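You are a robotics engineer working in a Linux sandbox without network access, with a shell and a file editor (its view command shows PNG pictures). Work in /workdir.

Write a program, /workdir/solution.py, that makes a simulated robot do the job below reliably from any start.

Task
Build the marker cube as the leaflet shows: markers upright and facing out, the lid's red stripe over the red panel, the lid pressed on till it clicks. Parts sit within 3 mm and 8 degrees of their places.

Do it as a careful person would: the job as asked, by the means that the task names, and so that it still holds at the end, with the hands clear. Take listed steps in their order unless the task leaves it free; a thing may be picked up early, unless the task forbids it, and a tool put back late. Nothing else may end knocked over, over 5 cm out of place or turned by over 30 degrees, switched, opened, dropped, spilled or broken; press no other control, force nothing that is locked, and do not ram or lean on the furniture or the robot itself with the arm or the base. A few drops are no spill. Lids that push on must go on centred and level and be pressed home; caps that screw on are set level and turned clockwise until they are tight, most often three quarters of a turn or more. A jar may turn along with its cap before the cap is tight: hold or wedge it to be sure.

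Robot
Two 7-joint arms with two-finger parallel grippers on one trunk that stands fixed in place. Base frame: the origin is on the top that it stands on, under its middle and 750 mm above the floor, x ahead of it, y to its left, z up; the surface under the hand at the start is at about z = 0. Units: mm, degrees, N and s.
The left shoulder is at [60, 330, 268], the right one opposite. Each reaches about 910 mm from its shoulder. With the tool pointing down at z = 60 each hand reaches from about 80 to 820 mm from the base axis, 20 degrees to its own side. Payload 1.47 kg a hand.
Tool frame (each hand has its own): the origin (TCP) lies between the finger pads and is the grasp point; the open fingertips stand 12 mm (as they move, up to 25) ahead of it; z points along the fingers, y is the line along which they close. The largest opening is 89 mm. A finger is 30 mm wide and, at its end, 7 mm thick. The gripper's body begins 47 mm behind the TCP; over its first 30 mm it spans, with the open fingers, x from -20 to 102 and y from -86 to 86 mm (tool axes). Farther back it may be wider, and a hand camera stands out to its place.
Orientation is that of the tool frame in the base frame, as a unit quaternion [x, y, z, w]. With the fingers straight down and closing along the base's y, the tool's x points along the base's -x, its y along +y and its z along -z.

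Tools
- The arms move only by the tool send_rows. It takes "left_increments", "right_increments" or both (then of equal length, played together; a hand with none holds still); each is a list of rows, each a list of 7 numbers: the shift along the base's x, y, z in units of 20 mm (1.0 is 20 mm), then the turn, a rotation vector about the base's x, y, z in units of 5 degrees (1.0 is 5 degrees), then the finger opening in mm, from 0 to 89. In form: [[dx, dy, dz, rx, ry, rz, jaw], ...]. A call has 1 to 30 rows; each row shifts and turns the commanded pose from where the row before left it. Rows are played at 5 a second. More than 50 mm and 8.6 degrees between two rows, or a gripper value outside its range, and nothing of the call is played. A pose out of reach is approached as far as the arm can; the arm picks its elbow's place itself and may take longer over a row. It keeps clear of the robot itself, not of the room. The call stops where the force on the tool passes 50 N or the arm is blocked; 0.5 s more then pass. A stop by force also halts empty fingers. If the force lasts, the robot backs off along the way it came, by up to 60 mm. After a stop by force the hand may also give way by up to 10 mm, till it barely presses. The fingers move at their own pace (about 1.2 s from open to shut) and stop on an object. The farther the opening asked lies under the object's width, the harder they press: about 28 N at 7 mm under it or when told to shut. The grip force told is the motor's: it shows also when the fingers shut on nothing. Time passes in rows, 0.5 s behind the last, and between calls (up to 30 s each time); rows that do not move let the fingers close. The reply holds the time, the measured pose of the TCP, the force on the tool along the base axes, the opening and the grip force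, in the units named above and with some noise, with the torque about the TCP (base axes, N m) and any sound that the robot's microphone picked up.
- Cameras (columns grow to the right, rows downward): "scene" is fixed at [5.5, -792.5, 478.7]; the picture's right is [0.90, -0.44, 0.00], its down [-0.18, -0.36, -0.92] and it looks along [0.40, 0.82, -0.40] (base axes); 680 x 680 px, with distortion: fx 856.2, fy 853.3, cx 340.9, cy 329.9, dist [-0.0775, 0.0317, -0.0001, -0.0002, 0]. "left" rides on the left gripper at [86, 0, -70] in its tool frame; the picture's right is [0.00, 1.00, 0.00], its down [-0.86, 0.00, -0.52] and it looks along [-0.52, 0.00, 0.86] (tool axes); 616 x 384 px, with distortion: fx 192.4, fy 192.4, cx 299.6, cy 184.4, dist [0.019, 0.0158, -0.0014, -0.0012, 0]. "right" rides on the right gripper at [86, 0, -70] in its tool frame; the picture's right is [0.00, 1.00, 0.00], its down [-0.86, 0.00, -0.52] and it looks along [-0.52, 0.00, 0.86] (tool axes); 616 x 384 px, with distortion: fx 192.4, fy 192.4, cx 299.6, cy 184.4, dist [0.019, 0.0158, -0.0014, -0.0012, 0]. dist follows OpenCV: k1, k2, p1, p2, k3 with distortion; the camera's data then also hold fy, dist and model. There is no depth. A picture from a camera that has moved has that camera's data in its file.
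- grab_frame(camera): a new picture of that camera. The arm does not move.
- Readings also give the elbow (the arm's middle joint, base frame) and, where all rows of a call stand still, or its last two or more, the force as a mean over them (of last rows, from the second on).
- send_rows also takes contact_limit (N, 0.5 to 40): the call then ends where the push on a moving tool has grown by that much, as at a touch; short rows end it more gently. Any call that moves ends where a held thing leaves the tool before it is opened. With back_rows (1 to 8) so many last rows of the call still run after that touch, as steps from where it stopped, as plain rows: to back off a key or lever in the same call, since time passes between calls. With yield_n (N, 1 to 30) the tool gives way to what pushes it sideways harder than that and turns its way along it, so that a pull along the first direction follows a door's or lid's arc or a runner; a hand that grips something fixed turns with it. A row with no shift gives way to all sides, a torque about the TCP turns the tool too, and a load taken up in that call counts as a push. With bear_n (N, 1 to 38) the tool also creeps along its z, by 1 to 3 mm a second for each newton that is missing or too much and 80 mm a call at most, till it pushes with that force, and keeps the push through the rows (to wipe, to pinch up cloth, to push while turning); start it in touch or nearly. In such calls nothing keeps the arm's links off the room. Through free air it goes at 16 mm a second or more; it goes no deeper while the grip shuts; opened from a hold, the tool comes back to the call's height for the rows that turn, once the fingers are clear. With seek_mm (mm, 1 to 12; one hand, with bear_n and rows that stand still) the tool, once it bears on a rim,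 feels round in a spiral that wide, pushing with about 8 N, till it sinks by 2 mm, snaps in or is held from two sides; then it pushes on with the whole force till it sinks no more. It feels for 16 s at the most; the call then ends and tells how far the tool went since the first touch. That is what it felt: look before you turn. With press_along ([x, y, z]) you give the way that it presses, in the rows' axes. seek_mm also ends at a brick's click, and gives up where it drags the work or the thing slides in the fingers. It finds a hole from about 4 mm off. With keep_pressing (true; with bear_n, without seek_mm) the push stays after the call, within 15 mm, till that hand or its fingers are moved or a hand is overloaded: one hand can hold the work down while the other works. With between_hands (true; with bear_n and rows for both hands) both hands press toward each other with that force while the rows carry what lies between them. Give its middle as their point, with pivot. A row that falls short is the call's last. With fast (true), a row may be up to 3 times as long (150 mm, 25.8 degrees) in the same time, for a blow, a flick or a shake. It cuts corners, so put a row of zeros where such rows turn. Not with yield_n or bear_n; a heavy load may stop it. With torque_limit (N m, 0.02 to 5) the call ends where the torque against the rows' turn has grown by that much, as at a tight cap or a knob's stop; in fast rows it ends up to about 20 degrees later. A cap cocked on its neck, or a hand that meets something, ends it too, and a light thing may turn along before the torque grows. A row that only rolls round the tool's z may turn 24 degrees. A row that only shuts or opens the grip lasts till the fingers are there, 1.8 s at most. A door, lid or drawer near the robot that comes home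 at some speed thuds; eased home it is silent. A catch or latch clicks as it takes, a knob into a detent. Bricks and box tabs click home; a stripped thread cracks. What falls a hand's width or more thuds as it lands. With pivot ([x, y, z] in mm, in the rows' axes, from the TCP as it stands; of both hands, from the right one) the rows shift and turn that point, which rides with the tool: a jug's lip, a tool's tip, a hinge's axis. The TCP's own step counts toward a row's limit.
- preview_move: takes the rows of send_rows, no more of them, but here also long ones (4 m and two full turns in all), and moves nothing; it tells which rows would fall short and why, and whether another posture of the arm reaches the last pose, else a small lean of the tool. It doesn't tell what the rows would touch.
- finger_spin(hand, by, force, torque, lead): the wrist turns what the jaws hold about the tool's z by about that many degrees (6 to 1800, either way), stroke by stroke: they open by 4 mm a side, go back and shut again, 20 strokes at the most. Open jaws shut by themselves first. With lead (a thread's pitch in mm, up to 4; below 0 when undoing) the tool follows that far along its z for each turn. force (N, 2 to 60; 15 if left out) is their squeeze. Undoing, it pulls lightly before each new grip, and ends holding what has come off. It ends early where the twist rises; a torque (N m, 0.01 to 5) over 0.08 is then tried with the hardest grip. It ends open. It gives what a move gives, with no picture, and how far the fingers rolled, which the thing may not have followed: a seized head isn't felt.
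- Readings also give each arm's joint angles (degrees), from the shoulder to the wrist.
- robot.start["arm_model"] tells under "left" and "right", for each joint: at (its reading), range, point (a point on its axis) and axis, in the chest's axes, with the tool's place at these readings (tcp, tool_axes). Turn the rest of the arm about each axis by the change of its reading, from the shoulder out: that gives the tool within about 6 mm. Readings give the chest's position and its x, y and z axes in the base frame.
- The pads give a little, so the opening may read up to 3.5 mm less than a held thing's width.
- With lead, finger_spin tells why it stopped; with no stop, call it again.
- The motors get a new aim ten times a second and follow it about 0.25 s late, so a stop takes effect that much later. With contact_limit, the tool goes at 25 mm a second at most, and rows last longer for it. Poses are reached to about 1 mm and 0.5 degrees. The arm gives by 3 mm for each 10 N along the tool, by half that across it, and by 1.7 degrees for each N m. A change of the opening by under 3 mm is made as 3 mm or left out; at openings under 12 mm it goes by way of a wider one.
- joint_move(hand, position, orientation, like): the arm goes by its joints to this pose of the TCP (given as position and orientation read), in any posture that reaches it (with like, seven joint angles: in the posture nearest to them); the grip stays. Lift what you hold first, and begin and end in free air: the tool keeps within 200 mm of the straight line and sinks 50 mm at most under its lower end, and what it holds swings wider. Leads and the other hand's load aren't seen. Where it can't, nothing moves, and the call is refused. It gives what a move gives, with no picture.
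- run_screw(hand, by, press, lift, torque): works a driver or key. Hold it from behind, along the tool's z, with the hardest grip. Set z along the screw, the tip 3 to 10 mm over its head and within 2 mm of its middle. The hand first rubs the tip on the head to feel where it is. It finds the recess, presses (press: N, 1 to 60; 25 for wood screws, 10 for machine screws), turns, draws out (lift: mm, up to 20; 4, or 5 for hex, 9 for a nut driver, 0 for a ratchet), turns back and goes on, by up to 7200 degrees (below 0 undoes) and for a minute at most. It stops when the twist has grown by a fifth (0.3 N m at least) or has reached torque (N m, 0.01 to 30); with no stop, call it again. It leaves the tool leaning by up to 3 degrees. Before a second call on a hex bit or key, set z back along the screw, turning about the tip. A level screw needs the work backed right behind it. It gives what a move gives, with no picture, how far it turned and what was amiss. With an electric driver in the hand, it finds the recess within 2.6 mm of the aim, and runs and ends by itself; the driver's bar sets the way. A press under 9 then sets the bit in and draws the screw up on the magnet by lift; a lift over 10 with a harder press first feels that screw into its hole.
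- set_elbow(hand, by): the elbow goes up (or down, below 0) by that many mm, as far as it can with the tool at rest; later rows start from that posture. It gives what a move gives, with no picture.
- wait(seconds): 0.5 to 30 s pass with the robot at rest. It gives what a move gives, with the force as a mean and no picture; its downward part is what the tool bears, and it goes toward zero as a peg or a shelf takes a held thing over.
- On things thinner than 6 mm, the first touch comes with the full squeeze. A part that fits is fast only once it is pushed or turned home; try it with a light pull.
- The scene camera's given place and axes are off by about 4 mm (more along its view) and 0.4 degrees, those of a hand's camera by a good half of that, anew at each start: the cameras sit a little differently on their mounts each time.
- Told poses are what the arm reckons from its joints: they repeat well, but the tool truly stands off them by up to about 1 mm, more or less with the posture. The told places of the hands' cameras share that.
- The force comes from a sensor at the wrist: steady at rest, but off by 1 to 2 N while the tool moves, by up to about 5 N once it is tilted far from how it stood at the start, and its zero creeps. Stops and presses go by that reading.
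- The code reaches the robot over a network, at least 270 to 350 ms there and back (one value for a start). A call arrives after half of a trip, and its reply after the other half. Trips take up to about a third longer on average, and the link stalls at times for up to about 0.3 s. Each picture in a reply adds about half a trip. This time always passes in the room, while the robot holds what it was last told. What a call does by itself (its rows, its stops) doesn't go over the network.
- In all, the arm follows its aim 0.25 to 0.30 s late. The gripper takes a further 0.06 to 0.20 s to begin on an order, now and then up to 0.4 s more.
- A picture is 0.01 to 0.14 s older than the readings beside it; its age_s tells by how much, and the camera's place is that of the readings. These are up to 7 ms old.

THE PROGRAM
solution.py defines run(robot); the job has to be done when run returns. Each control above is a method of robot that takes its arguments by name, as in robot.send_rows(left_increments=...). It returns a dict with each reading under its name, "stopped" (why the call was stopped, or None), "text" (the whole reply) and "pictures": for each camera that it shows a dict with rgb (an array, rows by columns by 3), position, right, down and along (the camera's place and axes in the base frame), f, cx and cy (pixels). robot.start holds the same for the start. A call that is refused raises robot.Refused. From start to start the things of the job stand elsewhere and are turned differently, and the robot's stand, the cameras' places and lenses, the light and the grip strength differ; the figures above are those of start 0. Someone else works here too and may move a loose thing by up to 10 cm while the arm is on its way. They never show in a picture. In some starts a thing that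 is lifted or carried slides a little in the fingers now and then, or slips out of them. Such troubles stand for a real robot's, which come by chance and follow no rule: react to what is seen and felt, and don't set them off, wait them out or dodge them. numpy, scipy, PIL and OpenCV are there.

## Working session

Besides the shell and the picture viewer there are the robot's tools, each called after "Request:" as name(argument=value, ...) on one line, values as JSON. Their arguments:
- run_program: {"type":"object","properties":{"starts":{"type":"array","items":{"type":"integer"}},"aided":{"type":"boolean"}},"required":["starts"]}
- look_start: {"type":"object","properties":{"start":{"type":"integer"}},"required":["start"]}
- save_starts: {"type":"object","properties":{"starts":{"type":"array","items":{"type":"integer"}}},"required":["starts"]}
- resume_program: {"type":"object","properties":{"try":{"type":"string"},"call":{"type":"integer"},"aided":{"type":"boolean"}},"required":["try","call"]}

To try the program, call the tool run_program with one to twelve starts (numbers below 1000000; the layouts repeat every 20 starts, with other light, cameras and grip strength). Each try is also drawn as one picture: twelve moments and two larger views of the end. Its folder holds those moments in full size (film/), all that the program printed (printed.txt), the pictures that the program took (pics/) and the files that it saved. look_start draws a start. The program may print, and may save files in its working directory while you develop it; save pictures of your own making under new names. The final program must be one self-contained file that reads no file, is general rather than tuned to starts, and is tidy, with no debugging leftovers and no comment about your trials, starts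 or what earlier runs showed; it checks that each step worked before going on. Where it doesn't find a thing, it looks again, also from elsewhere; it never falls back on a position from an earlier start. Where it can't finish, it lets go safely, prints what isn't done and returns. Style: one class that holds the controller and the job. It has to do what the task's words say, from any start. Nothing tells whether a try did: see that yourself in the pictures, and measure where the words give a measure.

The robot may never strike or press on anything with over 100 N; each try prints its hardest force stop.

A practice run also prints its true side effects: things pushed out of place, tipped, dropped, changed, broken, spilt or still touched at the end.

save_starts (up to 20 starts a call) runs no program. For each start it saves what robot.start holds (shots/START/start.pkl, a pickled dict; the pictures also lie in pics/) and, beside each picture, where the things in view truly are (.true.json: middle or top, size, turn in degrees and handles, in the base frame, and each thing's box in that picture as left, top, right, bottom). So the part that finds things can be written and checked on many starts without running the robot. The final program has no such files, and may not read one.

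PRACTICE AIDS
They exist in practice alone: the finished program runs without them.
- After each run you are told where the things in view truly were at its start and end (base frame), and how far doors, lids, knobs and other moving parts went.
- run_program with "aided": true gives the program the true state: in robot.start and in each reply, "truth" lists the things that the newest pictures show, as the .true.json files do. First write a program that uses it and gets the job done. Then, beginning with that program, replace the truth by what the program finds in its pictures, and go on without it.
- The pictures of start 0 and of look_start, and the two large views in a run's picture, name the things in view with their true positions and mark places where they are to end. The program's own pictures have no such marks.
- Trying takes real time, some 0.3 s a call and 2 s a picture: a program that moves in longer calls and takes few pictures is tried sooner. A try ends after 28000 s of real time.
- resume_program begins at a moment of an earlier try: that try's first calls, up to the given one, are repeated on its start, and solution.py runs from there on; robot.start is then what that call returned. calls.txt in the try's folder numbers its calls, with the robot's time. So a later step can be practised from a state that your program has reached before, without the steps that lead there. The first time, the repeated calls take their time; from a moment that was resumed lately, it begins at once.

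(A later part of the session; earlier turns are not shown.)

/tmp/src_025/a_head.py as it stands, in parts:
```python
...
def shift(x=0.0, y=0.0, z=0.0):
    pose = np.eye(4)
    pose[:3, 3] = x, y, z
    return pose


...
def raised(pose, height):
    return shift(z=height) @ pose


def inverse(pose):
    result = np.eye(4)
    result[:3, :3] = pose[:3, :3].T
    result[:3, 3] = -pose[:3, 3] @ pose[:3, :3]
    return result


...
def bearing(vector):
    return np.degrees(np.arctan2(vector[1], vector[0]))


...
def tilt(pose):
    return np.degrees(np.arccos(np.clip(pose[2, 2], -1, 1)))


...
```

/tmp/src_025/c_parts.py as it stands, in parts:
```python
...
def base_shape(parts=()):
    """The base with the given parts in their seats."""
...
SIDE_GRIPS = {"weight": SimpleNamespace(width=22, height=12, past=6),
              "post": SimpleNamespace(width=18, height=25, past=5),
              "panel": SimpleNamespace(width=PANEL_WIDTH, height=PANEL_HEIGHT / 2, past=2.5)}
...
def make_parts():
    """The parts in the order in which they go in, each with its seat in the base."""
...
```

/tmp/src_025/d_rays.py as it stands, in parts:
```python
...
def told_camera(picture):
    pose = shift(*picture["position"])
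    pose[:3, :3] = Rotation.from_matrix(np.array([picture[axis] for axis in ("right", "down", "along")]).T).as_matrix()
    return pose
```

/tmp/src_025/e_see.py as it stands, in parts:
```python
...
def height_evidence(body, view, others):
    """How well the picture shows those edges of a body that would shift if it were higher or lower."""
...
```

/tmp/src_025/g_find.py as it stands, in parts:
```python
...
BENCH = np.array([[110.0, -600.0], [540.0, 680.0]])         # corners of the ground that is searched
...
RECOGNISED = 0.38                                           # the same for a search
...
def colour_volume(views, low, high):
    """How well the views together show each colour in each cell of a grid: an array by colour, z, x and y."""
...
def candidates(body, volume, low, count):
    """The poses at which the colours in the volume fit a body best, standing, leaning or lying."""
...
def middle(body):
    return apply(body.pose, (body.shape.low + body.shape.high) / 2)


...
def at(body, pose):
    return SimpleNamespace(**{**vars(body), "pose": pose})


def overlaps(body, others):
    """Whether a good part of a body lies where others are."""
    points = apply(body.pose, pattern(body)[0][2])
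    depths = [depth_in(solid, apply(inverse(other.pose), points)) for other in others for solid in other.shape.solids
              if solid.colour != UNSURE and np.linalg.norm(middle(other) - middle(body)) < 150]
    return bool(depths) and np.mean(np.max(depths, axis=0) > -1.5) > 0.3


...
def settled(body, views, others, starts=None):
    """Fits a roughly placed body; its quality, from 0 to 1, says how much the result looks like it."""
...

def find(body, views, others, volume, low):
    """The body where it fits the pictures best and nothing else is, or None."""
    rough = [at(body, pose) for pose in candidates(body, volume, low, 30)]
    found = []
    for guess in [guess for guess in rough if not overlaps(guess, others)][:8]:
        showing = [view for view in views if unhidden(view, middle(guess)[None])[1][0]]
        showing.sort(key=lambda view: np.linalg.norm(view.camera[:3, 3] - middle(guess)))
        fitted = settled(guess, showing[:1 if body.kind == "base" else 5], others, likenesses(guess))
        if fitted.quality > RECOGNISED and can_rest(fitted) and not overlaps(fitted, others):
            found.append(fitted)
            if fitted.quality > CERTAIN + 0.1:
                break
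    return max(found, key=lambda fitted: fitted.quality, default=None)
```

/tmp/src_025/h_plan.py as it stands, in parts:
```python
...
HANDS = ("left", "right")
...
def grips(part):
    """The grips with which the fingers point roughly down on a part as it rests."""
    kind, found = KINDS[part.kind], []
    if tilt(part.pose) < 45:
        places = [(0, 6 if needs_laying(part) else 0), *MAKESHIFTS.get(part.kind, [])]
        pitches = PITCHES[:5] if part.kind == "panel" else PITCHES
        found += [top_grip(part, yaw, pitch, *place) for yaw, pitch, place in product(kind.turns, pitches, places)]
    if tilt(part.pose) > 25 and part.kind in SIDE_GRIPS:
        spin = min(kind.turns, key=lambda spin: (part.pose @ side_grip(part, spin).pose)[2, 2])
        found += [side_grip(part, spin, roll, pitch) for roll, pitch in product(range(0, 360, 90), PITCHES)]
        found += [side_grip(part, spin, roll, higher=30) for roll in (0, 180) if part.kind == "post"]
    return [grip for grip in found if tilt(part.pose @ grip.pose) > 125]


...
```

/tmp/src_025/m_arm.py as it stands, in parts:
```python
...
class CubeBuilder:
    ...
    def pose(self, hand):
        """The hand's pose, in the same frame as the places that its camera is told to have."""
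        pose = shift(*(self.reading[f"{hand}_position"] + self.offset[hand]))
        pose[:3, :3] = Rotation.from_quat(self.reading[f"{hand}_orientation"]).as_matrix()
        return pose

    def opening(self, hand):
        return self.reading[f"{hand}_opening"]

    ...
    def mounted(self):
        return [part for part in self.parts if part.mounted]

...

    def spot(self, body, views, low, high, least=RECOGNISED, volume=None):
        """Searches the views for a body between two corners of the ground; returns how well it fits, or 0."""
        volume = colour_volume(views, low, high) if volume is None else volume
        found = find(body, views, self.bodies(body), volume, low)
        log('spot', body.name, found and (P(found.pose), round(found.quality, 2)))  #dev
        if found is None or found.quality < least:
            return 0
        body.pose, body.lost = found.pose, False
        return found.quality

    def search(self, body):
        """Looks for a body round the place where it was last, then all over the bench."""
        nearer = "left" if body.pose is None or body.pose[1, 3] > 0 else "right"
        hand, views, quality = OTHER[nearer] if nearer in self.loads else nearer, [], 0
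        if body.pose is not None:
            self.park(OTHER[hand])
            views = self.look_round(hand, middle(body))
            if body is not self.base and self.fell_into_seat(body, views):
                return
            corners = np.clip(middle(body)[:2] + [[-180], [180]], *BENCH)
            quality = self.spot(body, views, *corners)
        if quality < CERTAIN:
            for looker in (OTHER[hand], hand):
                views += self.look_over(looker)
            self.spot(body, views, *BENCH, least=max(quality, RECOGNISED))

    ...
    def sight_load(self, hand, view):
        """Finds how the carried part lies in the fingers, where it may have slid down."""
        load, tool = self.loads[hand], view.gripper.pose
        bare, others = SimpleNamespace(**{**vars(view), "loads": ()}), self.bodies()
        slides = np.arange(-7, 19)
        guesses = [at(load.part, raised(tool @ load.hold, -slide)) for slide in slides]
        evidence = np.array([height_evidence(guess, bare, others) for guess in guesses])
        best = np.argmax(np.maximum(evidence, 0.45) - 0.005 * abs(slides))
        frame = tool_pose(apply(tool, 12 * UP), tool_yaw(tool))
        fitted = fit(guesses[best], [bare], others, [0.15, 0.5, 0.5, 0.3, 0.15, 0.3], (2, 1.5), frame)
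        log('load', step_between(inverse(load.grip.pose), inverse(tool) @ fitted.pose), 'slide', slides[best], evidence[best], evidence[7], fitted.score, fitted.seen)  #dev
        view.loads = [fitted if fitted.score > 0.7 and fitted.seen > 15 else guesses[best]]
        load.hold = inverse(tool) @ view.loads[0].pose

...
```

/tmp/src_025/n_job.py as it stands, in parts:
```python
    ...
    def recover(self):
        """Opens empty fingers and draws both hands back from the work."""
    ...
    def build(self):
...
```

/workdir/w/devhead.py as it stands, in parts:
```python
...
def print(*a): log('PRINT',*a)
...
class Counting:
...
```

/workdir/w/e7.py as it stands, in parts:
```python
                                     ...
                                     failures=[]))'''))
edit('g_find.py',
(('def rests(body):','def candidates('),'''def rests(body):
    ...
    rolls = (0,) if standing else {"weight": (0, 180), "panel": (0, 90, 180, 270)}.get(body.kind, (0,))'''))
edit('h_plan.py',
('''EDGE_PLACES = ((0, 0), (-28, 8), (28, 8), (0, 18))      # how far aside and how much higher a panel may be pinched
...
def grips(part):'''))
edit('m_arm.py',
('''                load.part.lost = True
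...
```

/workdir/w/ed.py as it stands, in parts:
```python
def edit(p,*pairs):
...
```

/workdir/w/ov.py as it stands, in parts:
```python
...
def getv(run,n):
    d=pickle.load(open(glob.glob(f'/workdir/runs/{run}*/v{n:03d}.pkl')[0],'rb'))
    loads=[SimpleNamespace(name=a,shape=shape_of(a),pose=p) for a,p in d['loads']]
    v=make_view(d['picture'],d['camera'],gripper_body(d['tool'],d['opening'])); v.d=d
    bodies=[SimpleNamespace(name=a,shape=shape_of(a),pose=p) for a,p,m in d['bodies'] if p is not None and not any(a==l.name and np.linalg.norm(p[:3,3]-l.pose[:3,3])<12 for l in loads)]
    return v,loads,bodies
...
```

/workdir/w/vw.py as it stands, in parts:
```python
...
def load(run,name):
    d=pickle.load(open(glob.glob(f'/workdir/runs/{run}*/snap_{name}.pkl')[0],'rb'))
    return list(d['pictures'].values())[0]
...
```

View /tmp/a.png

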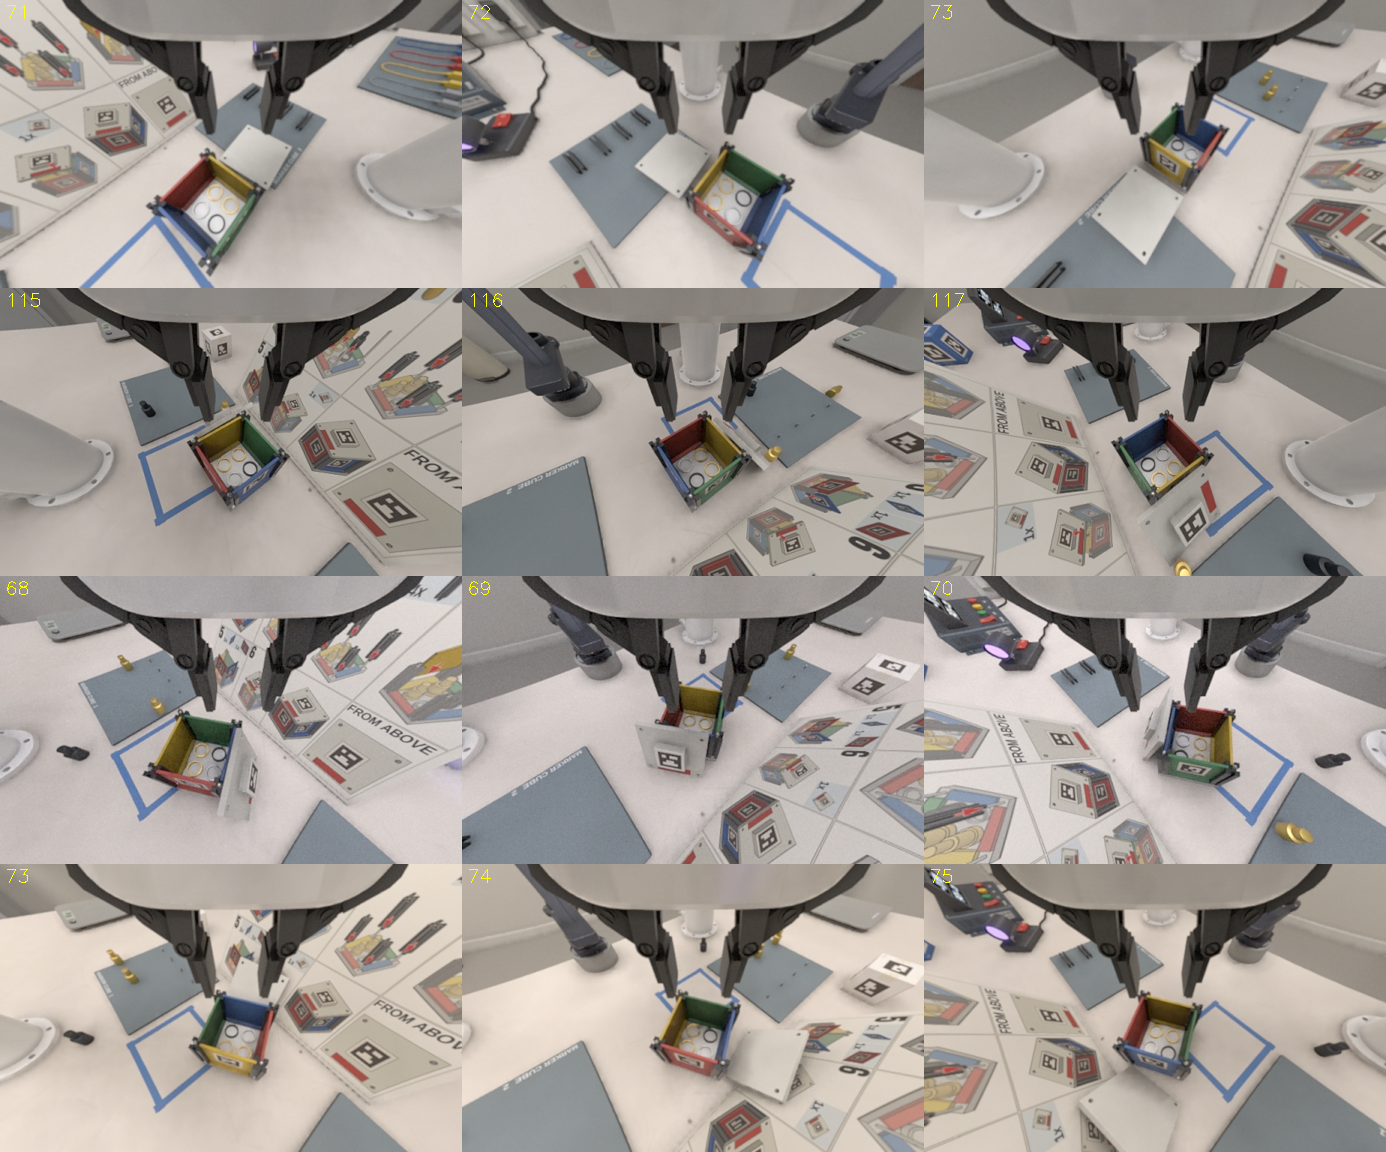

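```bash
cd /workdir; grep -n "mv10[5-9] \|mv1[12][0-9] " -A0 runs/027_start343/log.txt | head -0; awk '/mv104 /,/mv129 /' runs/027_start343/log.txt | cut -c1-190; echo; awk '/mv183 /,/mv218 /' runs/027_start349/log.txt | cut -c1-190
```

```text
  mv104 l t201 [266.7 213.7  91.1] y-261 e [-0.2 -0.4  7.9 -0.1 -0.1 -0. ] F [ 0.2  0.7 -0.1] o 32.0 0.1 J [12, -38, 22, 173, 19, 44, -65]  
  mv105 l t203 [266.5 213.6 155.9] y-261 e [-0.2 -0.1  0.4  0.   0.   0. ] F [0.  0.6 0.1] o 32.4 0.1 J [12, -48, 18, 166, 16, 61, -65]  
  view 25 left
check corner post whole 0.89 [ 0.1 -0.3  0.2 -0.   0.  -0. ] part 0.77 0.99 144 [-0.15 -0.18  0.53  0.36  0.13  0.28]
review corner post 0.82
==== corner post
plans [(1.1, 'l', -179, 0), (1.3, 'l', -269, 0), (1.4, 'l', -89, 0), (2.8, 'l', -269, '20/0/0')]
room corner post 36.31
plans [(1.1, 'l', -179, 0), (1.3, 'l', -269, 0), (1.4, 'l', -89, 0), (2.8, 'l', -269, '20/0/0')]
  mv107 l t207 [278.6 419.9 155.7] y-201 e [ 0.2  1.4  0.  -0.3  0.2 -0. ] F [-0.2  0.4 -0.3] o 88.7 0.1 J [-26, -46, 4, 167, 3, 59, -46]  
  mv108 l t208 [284.5 520.6 155.1] y-179 e [ 0.2 -0.3 -0.5 -0.  -0.1 -0.1] F [ 0.1  0.9 -0.2] o 88.7 0.0 J [-40, -30, 0, 158, 0, 52, -38]  
  mv109 l t210 [284.  520.4 146.1] y-178 e [-0.3 -0.5  0.5  0.2 -0.1  0.2] F [-0.2  0.7  0. ] o 88.7 0.0 J [-40, -29, 1, 159, -1, 50, -38]  
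  view 26 left
sight corner post (349.69 525.97 12.15 y-0.4 t0.7) moved [ 0.4  1.5 -0.1 -0.1  0.1 -1.8] q 0.69 0.9 42
plans [(1.1, 'l', -180, 0), (1.3, 'l', 90, 0), (1.4, 'l', -90, 0), (2.7, 'l', -180, '-20/0/0')]
  mv111 l t212 [350.5 523.6 145.8] y-180 e [ 0.3 -0.2 -0.3 -0.2  0.1 -0. ] F [-0.1  0.4  0.1] o 32.0 0.1 J [-37, -16, 4, 148, 1, 48, -35]  
  mv112 l t214 [349.4 523.9 126.7] y-180 e [-0.8  0.1 -0.   0.2  0.2 -0. ] F [-0.2  0.5  0. ] o 32.0 0.0 J [-37, -14, 4, 150, 0, 44, -34] {'contact_limit': 6} 
  view 27 left
sight corner post (349.45 524.93 8.01 y-0.4 t0.0) moved [-0.2 -1.  -4.1 -0.6 -0.3  0. ] q 0.81 0.92 212
  mv114 l t216 [349.7 524.1 116.4] y-180 e [ 0.5  0.1 -0.1 -0.  -0.2 -0. ] F [0.2 0.5 0. ] o 32.0 0.2 J [-37, -13, 3, 151, 1, 42, -35]  
  mv115 l t218 [349.3 523.7  84.1] y-180 e [ 0.1 -0.3 -0.4 -0.  -0.2 -0. ] F [0.  0.5 0. ] o 32.0 0.1 J [-37, -8, 3, 153, 1, 35, -35] {'contact_limit': 6} 
  mv116 l t220 [349.3 523.8  84.3] y-180 e [0.  0.1 0.2 0.  0.  0. ] F [-0.3  0.4  0. ] o 18.0 25.0 J [-37, -8, 3, 153, 1, 35, -35]  
  mv117 l t222 [349.6 524.2 105.3] y-180 e [ 0.3  0.4  1.   0.1 -0.   0. ] F [-0.1  0.6 -0.6] o 18.0 25.1 J [-37, -12, 3, 152, 1, 40, -35]  
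  mv118 l t224 [348.9 523.7 203.3] y-180 e [-0.7 -0.5 -1.  -0.1  0.2  0. ] F [ 0.1  0.6 -0.6] o 18.0 22.0 J [-36, -22, 2, 143, 1, 59, -35]  
  mv119 l t227 [349.8 292.  204.8] y-262 e [ 0.7  0.4  0.5 -0.3 -0.  -0.2] F [ 0.2  0.7 -0.6] o 18.0 25.4 J [-5, -35, 11, 152, 8, 63, -81]  
  mv120 l t228 [348.9 291.3 194. ] y-261 e [-0.2 -0.3 -0.3  0.2  0.2  0.5] F [ 0.   0.4 -0.3] o 18.0 25.3 J [-5, -35, 12, 153, 7, 62, -80]  
  view 28 left
load [-0.35  0.91 -0.29 -0.3  -0.22  0.04] slide 0 0.17 0.17 0.59 61
sight base (319.66 175.70 0.16 y-81.6 t0.0) moved [-0.4 -0.3  0.3 -0.   0.  -0. ] q 0.88 0.99 510
  mv122 l t231 [357.7 227.  196.5] y-262 e [-0.5  0.   0.1  0.4 -0.1 -0.2] F [-0.7  2.6  0.2] o 18.0 25.3 J [0, -30, 18, 149, 10, 60, -72]  
  view 29 left
load [-0.42 -0.29 -0.2   0.06 -0.25 -0.01] slide 0 0.01 0.01 0.73 74
sight base (321.41 173.87 -0.25 y-83.5 t0.0) moved [ 1.7 -1.8 -0.4  0.   0.  -1.9] q 0.62 0.73 1118
  mv124 l t234 [362.2 223.9 185.1] y-264 e [ 0.8  0.2 -0.1 -0.4 -0.2 -0. ] F [-0.2  0.3 -0.5] o 18.0 25.1 J [0, -28, 18, 150, 11, 58, -73] {'contact_limit': 6} 
  mv125 l t238 [361.6 224.6 112.8] y-264 e [ 0.5  0.4 30.1  0.1  0.1 -0. ] F [ 0.6  1.3 -0.3] o 18.0 25.3 J [0, -20, 20, 156, 11, 42, -72] {'contact_limit': 6} stopped in row 17 (left hand):
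INSERT corner post [0 0] height 22.1 [-0.41  0.47]
  mv126 l t240 [361. 224. 113.] y-264 e [-0.1 -0.2 30.3  0.1  0.2 -0. ] F [0.1 0.8 0. ] o 32.4 0.1 J [0, -20, 20, 157, 11, 42, -72]  
  mv127 l t241 [360.9 223.6 156.4] y-264 e [-0.1 -0.4  0.7 -0.1 -0.1  0. ] F [-0.2  0.6 -0.4] o 32.4 0.1 J [1, -26, 18, 153, 10, 52, -73]  
  view 30 left
check corner post whole 0.71 [-0.7 -4.3  0.3  0.   0.  -1.6] part 0.12 0.1 140 [ 0.47  0.6   2.81 -0.04  0.12  1.04]
PRINT corner post: it is not seen in its seat
TROUBLE corner post it is not seen in its seat
==== corner post
  mv129 l t245 [355.1 216.  214.7] y51 e [-0.1  0.   0.  -0.1 -0.3 -0.2] F [-0.2  0.5  0. ] o 32.4 0.0 J [11, -30, 9, 147, 5, 63, -113]  

  mv183 l t335 [399.2 276.9 155.9] y-269 e [ 0.6 -0.1  0.6 -0.4 -0.1 -0. ] F [ 0.  -0.1  0.2] o 88.7 0.1 J [-2, -19, 11, 149, 5, 50, -84]  
  mv184 l t336 [398.  277.4 145.1] y-269 e [-0.6  0.4 -0.2  0.2 -0.1 -0. ] F [-0.5  0.   0.1] o 88.7 0.2 J [-2, -18, 11, 150, 4, 48, -83]  
  view 40 left
sight corner post (400.89 211.44 8.14 y0.3 t0.0) moved [-0.1  0.3 -0.3 -0.   0.  -0.8] q 0.67 0.88 42
plans [(1.4, 'l', -270, 0), (1.8, 'l', -180, 0), (2.8, 'l', -90, 0), (2.9, 'l', -270, '-20/0/0')]
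  mv186 l t339 [399.6 212.2 145.8] y-270 e [-0.3  0.   0.7 -0.3 -0.2  0.1] F [ 0.2  0.1 -0.1] o 32.0 0.1 J [2, -15, 17, 147, 6, 48, -75]  
  mv187 l t341 [400.5 212.5 121.8] y-270 e [ 0.6  0.3 -0.7  0.2  0.1  0.1] F [-0.3  0.2  0. ] o 32.0 0.1 J [2, -12, 17, 148, 5, 43, -74] {'contact_limit': 6} 
  view 41 left
sight corner post (400.75 211.42 8.00 y0.2 t0.0) moved [-0.1 -0.  -0.1  0.   0.  -0.1] q 0.82 0.93 211
  mv189 l t343 [399.4 212.4 116.1] y90 e [-0.3  0.2 -0.2 -0.3 -0.  -0.3] F [0.3 0.2 0.1] o 32.0 0.1 J [2, -11, 17, 149, 5, 42, -75]  
  mv190 l t346 [400.  211.9  84.3] y-270 e [ 0.3 -0.3 -0.   0.2  0.1  0.3] F [ 0.1  0.  -0.1] o 32.0 0.0 J [2, -6, 18, 150, 3, 36, -72] {'contact_limit': 6} 
  mv191 l t347 [400.1 211.8  84.1] y-270 e [ 0.1 -0.1 -0.2 -0.   0.  -0.1] F [ 0.2  0.4 -0.1] o 18.0 23.1 J [2, -6, 18, 150, 3, 36, -72]  
  mv192 l t349 [399.8 212.1 104.1] y-270 e [-0.3  0.3  0.   0.  -0.   0.1] F [ 0.1  0.1 -0.2] o 18.0 15.4 J [2, -9, 17, 149, 4, 40, -73]  
  mv193 l t351 [400.  212.1 204.2] y-270 e [0.2 0.  0.1 0.  0.  0. ] F [-0.1  0.  -0.7] o 18.0 23.4 J [3, -20, 15, 141, 6, 59, -75]  
  mv194 l t353 [371.6  19.1 204.4] y87 e [-0.3 -0.3  0.3 -0.2 -0.  -0.3] F [ 0.2  0.2 -0.2] o 18.0 23.0 J [13, -5, 31, 126, 3, 59, -51]  
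  mv195 l t354 [371.6  19.2 204.1] y87 e [-0.3 -0.2 -0.  -0.1 -0.  -0.3] F [-0.2  0.1 -0.1] o 18.0 23.1 J [13, -5, 31, 126, 3, 59, -51] elbow 
  mv196 l t356 [358.3 -76.8 204.8] y89 e [ 0.4  0.1  0.7 -0.1  0.2  0.1] F [ 0.1  0.1 -0.3] o 18.0 22.8 J [20, 10, 36, 111, -6, 61, -32]  
  mv197 l t357 [358.2 -76.6 204.4] y89 e [0.3 0.3 0.3 0.  0.1 0.1] F [ 0.1  0.1 -0.1] o 18.0 23.2 J [20, 10, 36, 111, -6, 61, -32] elbow 
  mv198 l t358 [357.5 -77.4 194.3] y89 e [-0.4 -0.5  0.2  0.   0.1  0.1] F [ 0.   0.  -0.2] o 18.0 22.7 J [20, 10, 36, 112, -7, 60, -32]  
  mv199 l t359 [357.5 -77.2 194.3] y89 e [-0.4 -0.3  0.2  0.   0.1  0.1] F [ 0.1  0.  -0.3] o 18.0 22.2 J [20, 10, 36, 112, -7, 60, -32] elbow 
  view 42 left
load [-0.1   0.58 -0.23 -0.15  0.23  0.02] slide 0 0.0 0.0 0.74 68
sight base (313.88 -95.61 -0.76 y179.0 t0.0) moved [ 1.3 -0.2 -0.3 -0.  -0.   0.1] q 0.77 0.93 578
  mv201 l t362 [ 359.3 -141.5  194.3] y89 e [ 0.9  0.6 -1.1  0.5  0.1  0.1] F [-1.3  1.8 -0.4] o 18.0 22.8 J [25, 23, 39, 98, -16, 65, -22]  
  view 43 left
load [-0.13  1.04 -0.15 -0.26  0.21  0.04] slide 0 0.03 0.03 0.59 71
sight base (313.85 -95.69 -1.21 y178.8 t0.0) moved [-0.  -0.1 -0.4  0.   0.  -0.2] q 0.76 0.94 1079
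  mv203 l t366 [ 357.7 -142.2  184.9] y89 e [-0.6  0.1  0.9 -0.6 -0.3 -0.3] F [ 0.6  0.7 -0.5] o 18.0 22.7 J [24, 23, 39, 100, -16, 62, -23] {'contact_limit': 6} 
  mv204 l t370 [ 357.9 -141.7  115.2] y89 e [ 0.  -0.1 33.7 -0.2  0.  -0. ] F [0.6 1.3 0.6] o 18.0 22.7 J [26, 28, 36, 105, -21, 53, -20] {'contact_limit': 6} stopped in row 16 (left hand): 
INSERT corner post [0 0] height 25.67 [ 0.05 -0.35]
PRINT corner post: it does not go in
TROUBLE corner post it does not go in
  mv205 l t372 [ 357.3 -142.1  204.2] y89 e [-0.6 -0.4 -0.2  0.   0.   0. ] F [ 0.2  0.  -0.4] o 18.0 23.6 J [24, 22, 39, 98, -15, 65, -24]  
==== corner post
  mv206 l t373 [359.5 -77.2 204.2] y89 e [-0.1  0.1 -0.2  0.1 -0.2  0. ] F [ 0.3  0.1 -0.8] o 18.0 22.8 J [17, 10, 40, 111, -8, 61, -32]  
  mv207 l t375 [359.8 -77.5 204.2] y89 e [ 0.2 -0.2 -0.2  0.1 -0.2  0. ] F [ 0.2 -0.2 -0.7] o 18.0 22.5 J [17, 10, 40, 111, -8, 61, -31] elbow 
  mv208 l t376 [359.8 -77.2 196. ] y89 e [0.2 0.1 1.6 0.1 0.3 0. ] F [-0.5 -0.4  2.7] o 18.0 23.2 J [17, 11, 39, 112, -8, 60, -32]  
  mv209 l t377 [359.8 -77.1 196. ] y89 e [0.2 0.2 1.6 0.  0.4 0. ] F [-0.3 -0.5  2.5] o 18.0 23.1 J [17, 11, 39, 112, -8, 60, -32] elbow 
  view 44 left
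load [-0.1  -0.11 -0.2   0.08  0.23  0.  ] slide 0 0.03 0.03 0.43 69
sight base (316.74 -100.02 -0.40 y175.2 t0.0) moved [ 2.9 -4.3  0.8 -0.  -0.  -3.7] q 0.79 0.96 615
  mv211 l t380 [ 358.5 -149.2  193.6] y85 e [ 0.4  0.3 -2.1  0.1 -0.   0. ] F [ 0.4  0.4 -0.4] o 18.0 22.3 J [26, 24, 39, 97, -17, 65, -26]  
  view 45 left
load [-0.28  1.13  1.52 -0.33  0.14  0.03] slide 2 0.47 0.13 0.66 73
sight base (316.82 -99.82 -0.46 y175.1 t0.0) moved [ 0.1  0.2 -0.1 -0.  -0.  -0.1] q 0.77 0.95 1112
  mv213 l t384 [ 358.1 -149.2  187. ] y85 e [-0.1  0.2  0.3 -0.1 -0.   0.1] F [-0.1  0.  -0.4] o 18.0 22.5 J [26, 24, 39, 97, -17, 64, -25] {'contact_limit': 6} 
  mv214 l t388 [ 358.1 -149.3  115.5] y85 e [-0.1 -0.  31.3 -0.  -0.2 -0. ] F [-0.1  1.6  0.8] o 18.0 22.9 J [27, 30, 36, 102, -21, 55, -23] {'contact_limit': 6} stopped in row 17 (left hand
INSERT corner post [0 0] height 23.33 [ 0.11 -0.01]
  mv215 l t389 [ 358.1 -149.3  115.4] y85 e [-0.1 -0.  31.2 -0.  -0.2 -0. ] F [0.  0.2 0. ] o 32.4 0.1 J [27, 30, 36, 102, -21, 55, -23]  
  mv216 l t391 [ 358.1 -149.9  156. ] y85 e [ 0.  -0.6  0.6 -0.1  0.1 -0. ] F [ 0.   0.3 -0.3] o 32.4 0.2 J [26, 26, 37, 100, -19, 60, -24]  
  view 46 left
check corner post whole 0.57 [ 3.4 -4.5 -0.2  0.   0.  -4.5] part 0.44 0.38 156 [ 0.01  0.19  0.45  0.1  -0.12 -0.11]
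PRINT corner post: it is not seen in its seat
TROUBLE corner post it is not seen in its seat
==== corner post
  mv218 l t394 [321.8  78.  216.1] y76 e [ 0.   1.1 -1.1 -0.2 -0.2  0. ] F [-0.1 -0.1  0.2] o 32.4 0.1 J [12, -23, 30, 139, 12, 62, -71]  
```

```bash
cd /workdir/w; grep -n "def height_evidence" -A28 ../src/e_see.py; cat ov.py; cat sl.sh; python lv.py 027_start343 2 2.5 200,130,420,330 28 29; cp /tmp/a.png /tmp/b1.png; python lv.py 027_start349 2 2.5 200,130,420,330 42 43; python -c "
import cv2,numpy as np
cv2.imwrite('/tmp/a.png',np.vstack([cv2.imread('/tmp/b1.png'),cv2.imread('/tmp/a.png')]))"
```

```text
169:def height_evidence(body, view, others):
170-    """How well the picture shows those edges of a body that would shift if it were higher or lower."""
171-    edges = outline(view, body, others)
172-    if not len(edges.local):
173-        return 0.0
174-    points = apply(body.pose, edges.local)
175-    pixels = project(view, points)
176-    telling = np.sum((project(view, points - UP) - pixels) * edges.normals, axis=1) ** 2
177-    match_edges(edges, pixels, 1)
178-    return np.sum(telling * edges.weight / (1 + edge_errors(edges, body.pose) ** 2)) / (telling.sum() + 0.3)
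179-
180-
181-def fit_camera(body, views, others):
182-    """The correction of the camera's place that makes views of a level body agree, and the body's pose.
183-
184-    Each view may also be shifted a little, since the arm stands off its told pose.
185-    """
186-    told = [view.camera for view in views]
187-    spreads = np.array([2, 2, 2, 0.25, 0.25, 0.25, 10, 10, 0, 0, 0, 10, *[0.4] * 3 * len(views)])
188-    values = np.zeros(len(spreads))
189-
190-    def cameras(step):
191-        correction = nudged(np.eye(4), step[:6])
192-        return [shift(*off) @ camera @ correction for camera, off in zip(told, step[12:].reshape(-1, 3))]
193-
194-    def errors(step):
195-        pose = nudged(body.pose, step[6:12])
196-        return np.concatenate([edge_errors(edges, pose, camera) for edges, camera in zip(found, cameras(step))])
197-
# overlay of logged views: python ov.py run cols scale crop ids  (loads + bodies)
from core import *
SH={}
def shape_of(n):
    if not SH:
        SH['base']=base_shape()
        for p in make_parts(): SH[p.name]=p.shape
    return SH[n]
def getv(run,n):
    d=pickle.load(open(glob.glob(f'/workdir/runs/{run}*/v{n:03d}.pkl')[0],'rb'))
    loads=[SimpleNamespace(name=a,shape=shape_of(a),pose=p) for a,p in d['loads']]
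    v=make_view(d['picture'],d['camera'],gripper_body(d['tool'],d['opening'])); v.d=d
    bodies=[SimpleNamespace(name=a,shape=shape_of(a),pose=p) for a,p,m in d['bodies'] if p is not None and not any(a==l.name and np.linalg.norm(p[:3,3]-l.pose[:3,3])<12 for l in loads)]
    return v,loads,bodies
if __name__=='__main__':
    run,cols,sc=sys.argv[1],int(sys.argv[2]),float(sys.argv[3]); crop=None if sys.argv[4]=='-' else tuple(map(int,sys.argv[4].split(',')))
    ims=[]
    for n in sys.argv[5:]:
        v,loads,bodies=getv(run,int(n)); ims.append(overlay(v,loads or bodies,bodies if loads else (),sc=sc,crop=crop,label=n))
    mont(ims,cols,'/tmp/a.png')
#!/bin/bash
# short log
sed -E "s/ F \[[^]]*\]//; s/  +/ /g; s/; the comm.*//; s/\{'contact_limit': ([0-9.]+)\}/c\1/; s/stopped in row [0-9]+ \([a-z ]*\): the force on the tool changed by as much as was asked/TOUCH/; s/, /,/g" "$@"
```

View /tmp/a.png

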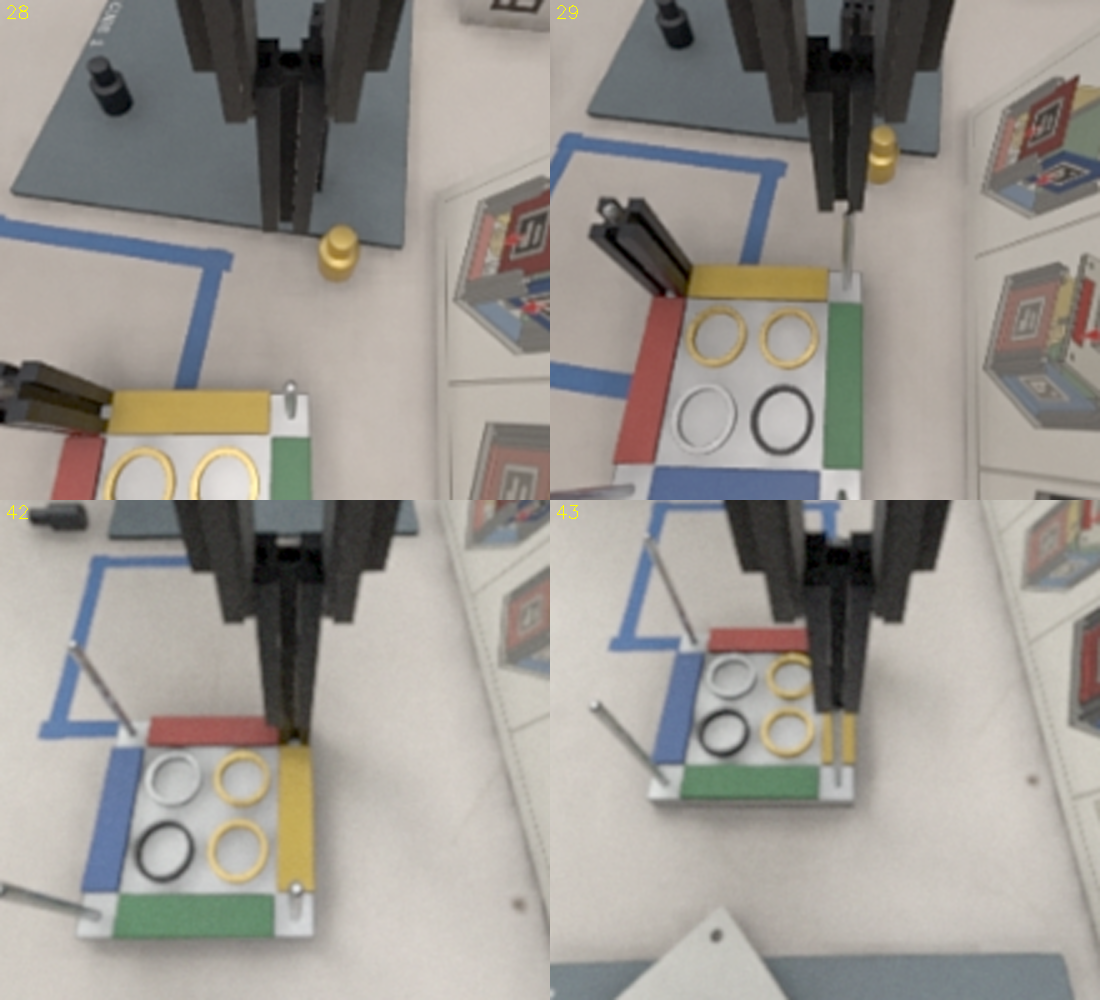

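```bash
cd /workdir/w; cat > sv.py <<'E'
# evidence curves for all logged load views, with true slide
from ov import *
from multiprocessing import Pool
import re,os
def whole2(d):
    B=d['bodies']; parts=[q for q in make_parts() if q.name in [b[0] for b in B]]
    return SimpleNamespace(name='base',kind='base',colour=None,shape=base_shape([q for q,b in zip(parts,B[1:]) if b[2]]),pose=B[0][1]),parts
def one(a):
    run,n=a
    v,loads,bodies=getv(run,n); d=v.d
    if not loads: return None
    L=loads[0]; base,parts=whole2(d)
    others=[base]+[at(q,b[1]) for q,b in zip(parts,d['bodies'][1:]) if not b[2] and b[1] is not None and np.linalg.norm(b[1][:3,3]-L.pose[:3,3])>12]
    T=[t for t in d['truth'] if 'centre' in t and L.name.split()[0] in t['name'] and L.name.split()[-1] in t['name']]
    if not T: return None
    t=min(T,key=lambda t:np.linalg.norm(np.array(t['centre'])-middle(L)))
    off=middle(L)-np.array(t['centre'])
    if np.linalg.norm(off[:2])>15: return None
    part=next(q for q in parts if q.name==L.name)
    slides=np.arange(-7,31)
    ev=np.array([height_evidence(at(part,raised(L.pose,-s)),v,others) for s in slides])
    return dict(run=run,n=n,name=L.name,off=off,ev=ev,tilt=tilt(L.pose))
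if __name__=='__main__':
    jobs=[]
    for dd in sorted(sum((glob.glob(f'/workdir/runs/{a}_*') for a in sys.argv[1:]),[])):
        L=open(dd+'/log.txt').read().split('\n')
        for a,b in zip(L,L[1:]):
            if a.startswith('  view') and b.startswith('load'): jobs.append((os.path.basename(dd),int(a.split()[1])))
    print(len(jobs))
    with Pool(2) as p: R=[r for r in p.map(one,jobs,8) if r]
    pickle.dump(R,open('/tmp/sv.pkl','wb')); print(len(R))
E
time OMP_NUM_THREADS=1 timeout 560 python sv.py 021 022 023 024 027
```

```text
1078
1076
real	6m12.051s
user	12m1.154s
sys	0m1.279s
```

```bash
cd /workdir/w; cat > /tmp/t.py <<'E'
import pickle,numpy as np,collections
R=pickle.load(open('/tmp/sv.pkl','rb')); S=np.arange(-7,31)
def pick(ev,hi,floor=.45,slope=.005):
    k=S<=hi; return S[k][np.argmax(np.maximum(ev[k],floor)-slope*abs(S[k]))]
for kind,hi in (('weight',18),('post',28),('panel',28),('lid',18)):
    Q=[r for r in R if kind in r['name'] and r['tilt']<15]
    off=np.array([r['off'][2] for r in Q]); print(kind,len(Q),'median off',np.median(off).round(1),'|off|>5:',(abs(off-np.median(off))>5).sum())
    for r in Q:
        a,b=pick(r['ev'],18),pick(r['ev'],hi); t=r['off'][2]
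        if abs(t)>7 or abs(b-t)>3.5 or a!=b:
            print('  ',r['run'],r['n'],r['name'],'true %.1f old %d new %d'%(t,a,b),'ev0 %.2f evtrue %.2f max %.2f@%d'%(r['ev'][7],r['ev'][int(np.clip(round(t),-7,30))+7-1:int(np.clip(round(t),-7,30))+9].max(initial=0),r['ev'].max(),S[r['ev'].argmax()]))
E
python /tmp/t.py
```

```text
weight 127 median off 0.1 |off|>5: 0
post 386 median off 0.2 |off|>5: 10
   021_start295 38 corner post true 17.5 old 18 new 18 ev0 0.00 evtrue 0.72 max 0.72@18
   022_start303 41 corner post true 15.5 old 16 new 16 ev0 0.00 evtrue 0.70 max 0.70@16
   027_start343 28 corner post true 21.7 old 0 new 21 ev0 0.17 evtrue 0.66 max 0.66@21
   027_start343 29 corner post true 21.7 old 0 new 21 ev0 0.01 evtrue 0.66 max 0.66@21
   027_start349 42 corner post true 19.8 old 0 new 20 ev0 0.00 evtrue 0.83 max 0.83@20
   027_start349 43 corner post true 19.9 old 0 new 19 ev0 0.03 evtrue 0.59 max 0.59@19
   027_start349 44 corner post true 19.2 old 0 new 19 ev0 0.03 evtrue 0.64 max 0.64@19
   027_start349 45 corner post true 19.5 old 2 new 19 ev0 0.13 evtrue 0.76 max 0.76@19
   027_start349 62 corner post true 17.5 old 0 new 19 ev0 0.00 evtrue 0.46 max 0.86@19
   027_start349 63 corner post true 17.2 old 0 new 19 ev0 0.00 evtrue 0.45 max 0.88@19
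panel 409 median off -0.2 |off|>5: 25
   021_start285 73 yellow panel true 7.0 old 7 new 7 ev0 0.00 evtrue 0.80 max 0.80@7
   021_start287 69 green panel true 4.3 old 0 new 0 ev0 0.00 evtrue 0.18 max 0.18@5
   021_start287 73 blue panel true 9.3 old 10 new 10 ev0 0.00 evtrue 0.75 max 0.75@10
   021_start295 83 blue panel true -5.5 old 3 new 3 ev0 0.07 evtrue 0.02 max 0.73@3
   021_start295 84 blue panel true -9.3 old 0 new 0 ev0 0.60 evtrue 0.00 max 0.60@0
   021_start295 85 blue panel true -8.9 old 0 new 0 ev0 0.56 evtrue 0.00 max 0.56@0
   021_start295 86 blue panel true -9.7 old 0 new 0 ev0 0.78 evtrue 0.00 max 0.78@0
   021_start295 87 blue panel true -9.4 old 0 new 0 ev0 0.71 evtrue 0.00 max 0.71@0
   021_start295 88 blue panel true -9.5 old -5 new -5 ev0 0.41 evtrue 0.00 max 0.74@-5
   021_start295 89 blue panel true -4.5 old 5 new 5 ev0 0.25 evtrue 0.06 max 0.77@5
   021_start295 90 blue panel true -9.4 old 0 new 0 ev0 0.78 evtrue 0.00 max 0.78@0
   021_start295 91 blue panel true -10.5 old 0 new 0 ev0 0.77 evtrue 0.00 max 0.77@0
   021_start295 92 blue panel true -9.9 old 0 new 0 ev0 0.60 evtrue 0.00 max 0.60@0
   021_start295 93 blue panel true -11.5 old 0 new 0 ev0 0.45 evtrue 0.00 max 0.52@30
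   021_start295 94 blue panel true -11.0 old 0 new 0 ev0 0.84 evtrue 0.00 max 0.84@0
   022_start316 95 red panel true 43.5 old 0 new 24 ev0 0.00 evtrue 0.08 max 0.81@24
   023_start322 56 yellow panel true -3.8 old 0 new 0 ev0 0.02 evtrue 0.13 max 0.21@-2
   023_start322 57 yellow panel true -4.0 old 0 new 0 ev0 0.00 evtrue 0.00 max 0.08@20
   023_start324 98 blue panel true 0.3 old 4 new 4 ev0 0.43 evtrue 0.43 max 0.75@4
   023_start327 94 blue panel true -0.8 old 0 new 24 ev0 0.71 evtrue 0.71 max 0.86@24
   023_start330 163 yellow panel true 8.4 old 9 new 9 ev0 0.00 evtrue 0.80 max 0.80@9
   023_start337 104 green panel true -0.8 old 4 new 4 ev0 0.39 evtrue 0.39 max 0.69@4
   023_start337 127 blue panel true -0.3 old 4 new 4 ev0 0.48 evtrue 0.48 max 0.56@4
   023_start337 128 blue panel true -4.2 old 0 new 0 ev0 0.66 evtrue 0.40 max 0.66@0
   023_start339 61 green panel true -0.5 old -4 new -4 ev0 0.18 evtrue 0.34 max 0.53@-4
   023_start339 62 green panel true 3.5 old 0 new 0 ev0 0.00 evtrue 0.04 max 0.38@11
   024_start342 81 green panel true -0.4 old -4 new -4 ev0 0.20 evtrue 0.23 max 0.52@-4
   024_start342 102 blue panel true -0.3 old -4 new -4 ev0 0.17 evtrue 0.26 max 0.52@-4
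   024_start346 74 yellow panel true 3.7 old 0 new 0 ev0 0.03 evtrue 0.15 max 0.15@5
   024_start348 75 blue panel true -0.1 old 4 new 4 ev0 0.65 evtrue 0.65 max 0.90@4
   024_start351 63 red panel true 0.0 old 5 new 5 ev0 0.02 evtrue 0.58 max 0.75@5
   024_start351 64 red panel true -5.7 old 0 new 0 ev0 0.74 evtrue 0.40 max 0.74@0
   027_start341 66 red panel true -0.3 old 6 new 6 ev0 0.61 evtrue 0.61 max 0.78@6
lid 50 median off 0.5 |off|>5: 1
```

```bash
cd /workdir/w; cat > f4.py <<'E'
from sv import *
def setup(run,ids):
    V=[getv(run,n)[0] for n in ids]; d=V[0].d; base,parts=whole2(d); lid=parts[-1]; lid.pose=d['bodies'][-1][1]
    t=next(t for v in V for t in v.d['truth'] if t['name']=='cube lid')
    return V,lid,[base],t
if __name__=='__main__':
  for run,ids in (('027_start343',(115,116,117)),('027_start343',(126,127,128)),('027_start345',(68,69,70)),('027_start345',(79,80,81)),('027_start345',(90,91,92))):
    V,lid,others,t=setup(run,ids); c=np.array(t['centre'])
    low,high=np.clip([middle(lid)[:2]-180,middle(lid)[:2]+180],*BENCH); vol=colour_volume(V,low,high)
    C=[at(lid,p) for p in candidates(lid,vol,low,100)]
    print(run,ids,t['centre'],t['tilt'],t['yaw'])
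    k=0
    for i,g in enumerate(C):
        ov_=overlaps(g,others); k+=not ov_
        if np.linalg.norm(middle(g)-c)<25:
            f=settled(g,V,others); print('   rank',i,k,'overlap',ov_,middle(g).round(),round(tilt(g.pose)),round(bearing(g.pose[:,0])),'->',middle(f).round(),round(tilt(f.pose)),round(bearing(f.pose[:,0])),round(f.quality,2),round(f.score,2),overlaps(f,others))
E
python f4.py
```

```text
027_start343 (115, 116, 117) [335.0, 264.0, 51.0] 54 -85.0
   rank 45 26 overlap False [340. 267.  62.] 65 -90 -> [335. 266.  52.] 54 -84 0.76 0.96 False
027_start343 (126, 127, 128) [335.0, 264.0, 51.0] 54 -85.0
   rank 57 38 overlap False [332. 263.  54.] 65 -90 -> [335. 266.  52.] 54 -85 0.69 0.99 False
027_start345 (68, 69, 70) [373.0, -19.0, 55.0] 71 37.0
   rank 66 47 overlap False [371. -10.  62.] 65 -120 -> [365. -12.  54.] 62 -131 0.14 0.24 False
   rank 73 53 overlap False [387. -38.  54.] 65 -150 -> [386. -37.  50.] 76 -150 0.16 0.21 False
027_start345 (79, 80, 81) [373.0, -19.0, 55.0] 71 37.0
   rank 26 26 overlap False [372. -15.  54.] 65 30 -> [373. -19.  56.] 71 37 0.62 0.98 False
027_start345 (90, 91, 92) [373.0, -19.0, 55.0] 71 37.0
   rank 20 20 overlap False [372. -15.  54.] 65 30 -> [373. -18.  56.] 71 37 0.63 0.98 False
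```

```bash
cd /workdir/w; ls *.py | tr '\n' ' '; cat devhead.py drop.py; grep -n "" ../runs/027_start345/calls.txt | sed -n '1,3p;328,331p'
```

```text
build.py c1.py c2.py c3.py c4.py c5.py cmap.py core.py cstat.py devhead.py dims.py drop.py e1.py e2.py e3.py e4.py e5.py e6.py e7.py e8.py ed.py endpics.py exlib.py f1.py f2.py f3.py f4.py fb.py final_025.py full.py lb.py le.py lift.py lv.py mix.py mont.py ov.py p1.py p2.py rect.py slips.py sum.py sv.py t1.py t2.py t3.py tl.py truth.py vw.py x1.py x2.py x3.py x4.py x5.py x6.py x7.py x8.py import pickle as _pk, time as _time
np.set_printoptions(precision=2,suppress=True,linewidth=200)
_print=print
def print(*a): log('PRINT',*a)
_LOG=[None,0]; _TRUTH=[None]
def log(*a):
    if _LOG[0] is None: _LOG[0]=open('log.txt','a')
    _print(*[round(x,2) if isinstance(x,float) else x for x in a],file=_LOG[0],flush=True)
def P(p):
    if p is None: return None
    return '(%.2f %.2f %.2f y%.1f t%.1f)'%(*p[:3,3],bearing(p[:,0]),tilt(p))
def log_move(s,hand,opt):
    r=s.reading; e=step_between(getattr(s,'goal',s.pose(hand)),s.pose(hand))
    log('  mv%d %s t%.0f'%(s.robot.n if hasattr(s.robot,'n') else 0,hand[0],r['time']),np.array(r[hand+'_position']),'y%.0f'%tool_yaw(s.pose(hand)),'e',e.round(1),'F',np.array(r[hand+'_ft_force']),'o',r[hand+'_opening'],r[hand+'_grasp_force'],'J',np.round(r[hand+'_joint angles']).astype(int).tolist(),opt or '',r['stopped'] or '',*[(k,v) for k,v in r.items() if 'sound' in k or 'heard' in k])
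def log_view(s,hand,view,picture):
    _LOG[1]+=1
    _pk.dump(dict(truth=_TRUTH[0],picture=picture,camera=view.camera,tool=view.gripper.pose,opening=s.opening(hand),hand=hand,loads=[(l.name,l.pose) for l in view.loads],
        bodies=[(b.name,b.pose,getattr(b,'mounted',0)) for b in [s.base,*s.parts]]),open('v%03d.pkl'%_LOG[1],'wb'))
    log('  view',_LOG[1],hand)
class Counting:
    def __init__(s,r): s.r=r; s.n=0; s.start=r.start; s.Refused=r.Refused
    def __getattr__(s,k):
        f=getattr(s.r,k)
        def g(**kw):
            s.n+=1; r=f(**kw)
            if k=='grab_frame': _TRUTH[0]=r.get('truth')
            if k!='grab_frame': open('texts.txt','a').write('--%d %s\n%s\n'%(s.n,k,'\n'.join(l for l in r['text'].split('\n') if not l.startswith(('left_','right_','chest','time')))))
            return r
        return g
DROP_P=dict(weight=.7,post=.3,panel=.3,lid=.5)
ATTEMPTS=10
class Dropper(CubeBuilder):
    def __init__(s,r):
        super().__init__(r); s.rng=np.random.default_rng(int(abs(r.start['pictures']['left']['rgb'].astype(np.int64).sum()))); s.count=None; s.done=set()
    def close_on(s,hand,part,grip,**o):
        load=super().close_on(hand,part,grip,**o)
        if id(part) not in s.done:
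            s.done.add(id(part)); s.count=None
            if s.rng.random()<DROP_P[part.kind]: s.count=int(s.rng.integers(3,42))
        return load
    def play(s,hand,rows,**o):
        if hand in s.loads and s.count is not None and not o and any(any(r[:6]) for r in rows):
            if s.count<len(rows):
                k=s.count; s.count=None; j=s.jaw[hand]; w=min(89,s.opening(hand)+14)
                rows=[list(r) for r in rows[:k+3]]; rows+=[[0]*6+[j] for _ in range(k+3-len(rows))]
                for r in rows[k:]: r[6]=w
                s.reading=s.robot.send_rows(**{f'{hand}_increments':rows[:30]})
                log('DROP',s.loads[hand].part.name,s.pose(hand)[:3,3].round(),s.reading.get('heard'))
                rows=[[0]*6+[j]]
            else: s.count-=len(rows)
        return super().play(hand,rows,**o)
    SKIP=()
    def assemble(s):
        s.holders+=[p for p in s.parts if p.kind in s.SKIP and p.pose is not None]; s.parts=[p for p in s.parts if p.kind not in s.SKIP]
        super().assemble()
def run(robot):
    Dropper(Counting(robot)).build()
1:1 1.5 s send_rows
2:2 3.0 s send_rows
3:3 6.4 s joint_move
328:328 598.5 s send_rows
329:329 600.1 s send_rows
330:330 602.1 s send_rows
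331:331 602.4 s grab_frame
```

```bash
cd /workdir/w; cat > /tmp/e.py <<'E'
from ed import edit
edit('m_arm.py',
 ("slides = np.arange(-7, 19)","slides = np.arange(-7, load.grip.depth)"),
 ("least=RECOGNISED, volume=None):","least=RECOGNISED, volume=None, tries=8):"),
 ("self.bodies(body), volume, low)","self.bodies(body), volume, low, tries)"),
 ("quality = self.spot(body, views, *corners)","quality = self.spot(body, views, *corners, tries=48 if body.kind == \"lid\" else 8)"))
edit('g_find.py',
 ("def find(body, views, others, volume, low):","def find(body, views, others, volume, low, tries):"),
 ('"""The body where it fits the pictures best and nothing else is, or None."""','"""The body at the best of so many likely places where nothing else is, or None."""'),
 ("candidates(body, volume, low, 30)","candidates(body, volume, low, 4 * tries)"),
 ("overlaps(guess, others)][:8]","overlaps(guess, others)][:tries]"))
edit('h_plan.py',
 ("    if tilt(part.pose) < 45:\n        places","    if tilt(part.pose) < 45 or part.kind not in SIDE_GRIPS:\n        places"))
E
PYTHONPATH=. python /tmp/e.py
cat > mkres.py <<'E'
from core import *
S={}
for s,n in ((343,114),(345,67)):
    c={}
    for k in range(n,0,-1):
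        d=pickle.load(open(f'/workdir/runs/027_start{s}/v{k:03d}.pkl','rb'))
        if k==n+0: B=d['bodies']
        c.setdefault(d['hand'],(inverse(told_camera(d['picture']))@d['camera']).tolist())
        if len(c)==2: break
    B=pickle.load(open(f'/workdir/runs/027_start{s}/v{n+1:03d}.pkl','rb'))['bodies']
    S[s]=dict(c=c,base=B[0][1].tolist(),lid=B[-1][1].tolist())
open('res.py','w').write(f"STATE={S}\n"+'''
import os
class Res(CubeBuilder):
    def survey(s):
        st=min(STATE.values(),key=lambda st:min(np.linalg.norm(np.array(st['lid'])[:2,3]-s.pose(h)[:2,3]) for h in HANDS))
        s.correction={h:np.array(c) for h,c in st['c'].items()}
        s.parts=[p for p in s.parts if p.kind!='weight']
        s.base.pose=np.array(st['base']); s.base.lost=False
        for p in s.parts[:-1]: p.mounted=True; p.lost=False; p.pose=s.base.pose@p.seat
        s.base.shape=base_shape(s.mounted())
        lid=s.parts[-1]; lid.pose=np.array(st['lid']); lid.fallen=True; lid.attempts=8
        s.spots=[shift(x,y) for x in (200,260) for y in (-100,-40,20)] ; s.back=440
        for h in HANDS: s.jaw[h]=s.opening(h)
        s.recover()
def run(robot): Res(Counting(robot)).build()
''')
E
python mkres.py; cd ..; python w/build.py res
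```

```text
1647 lines
```

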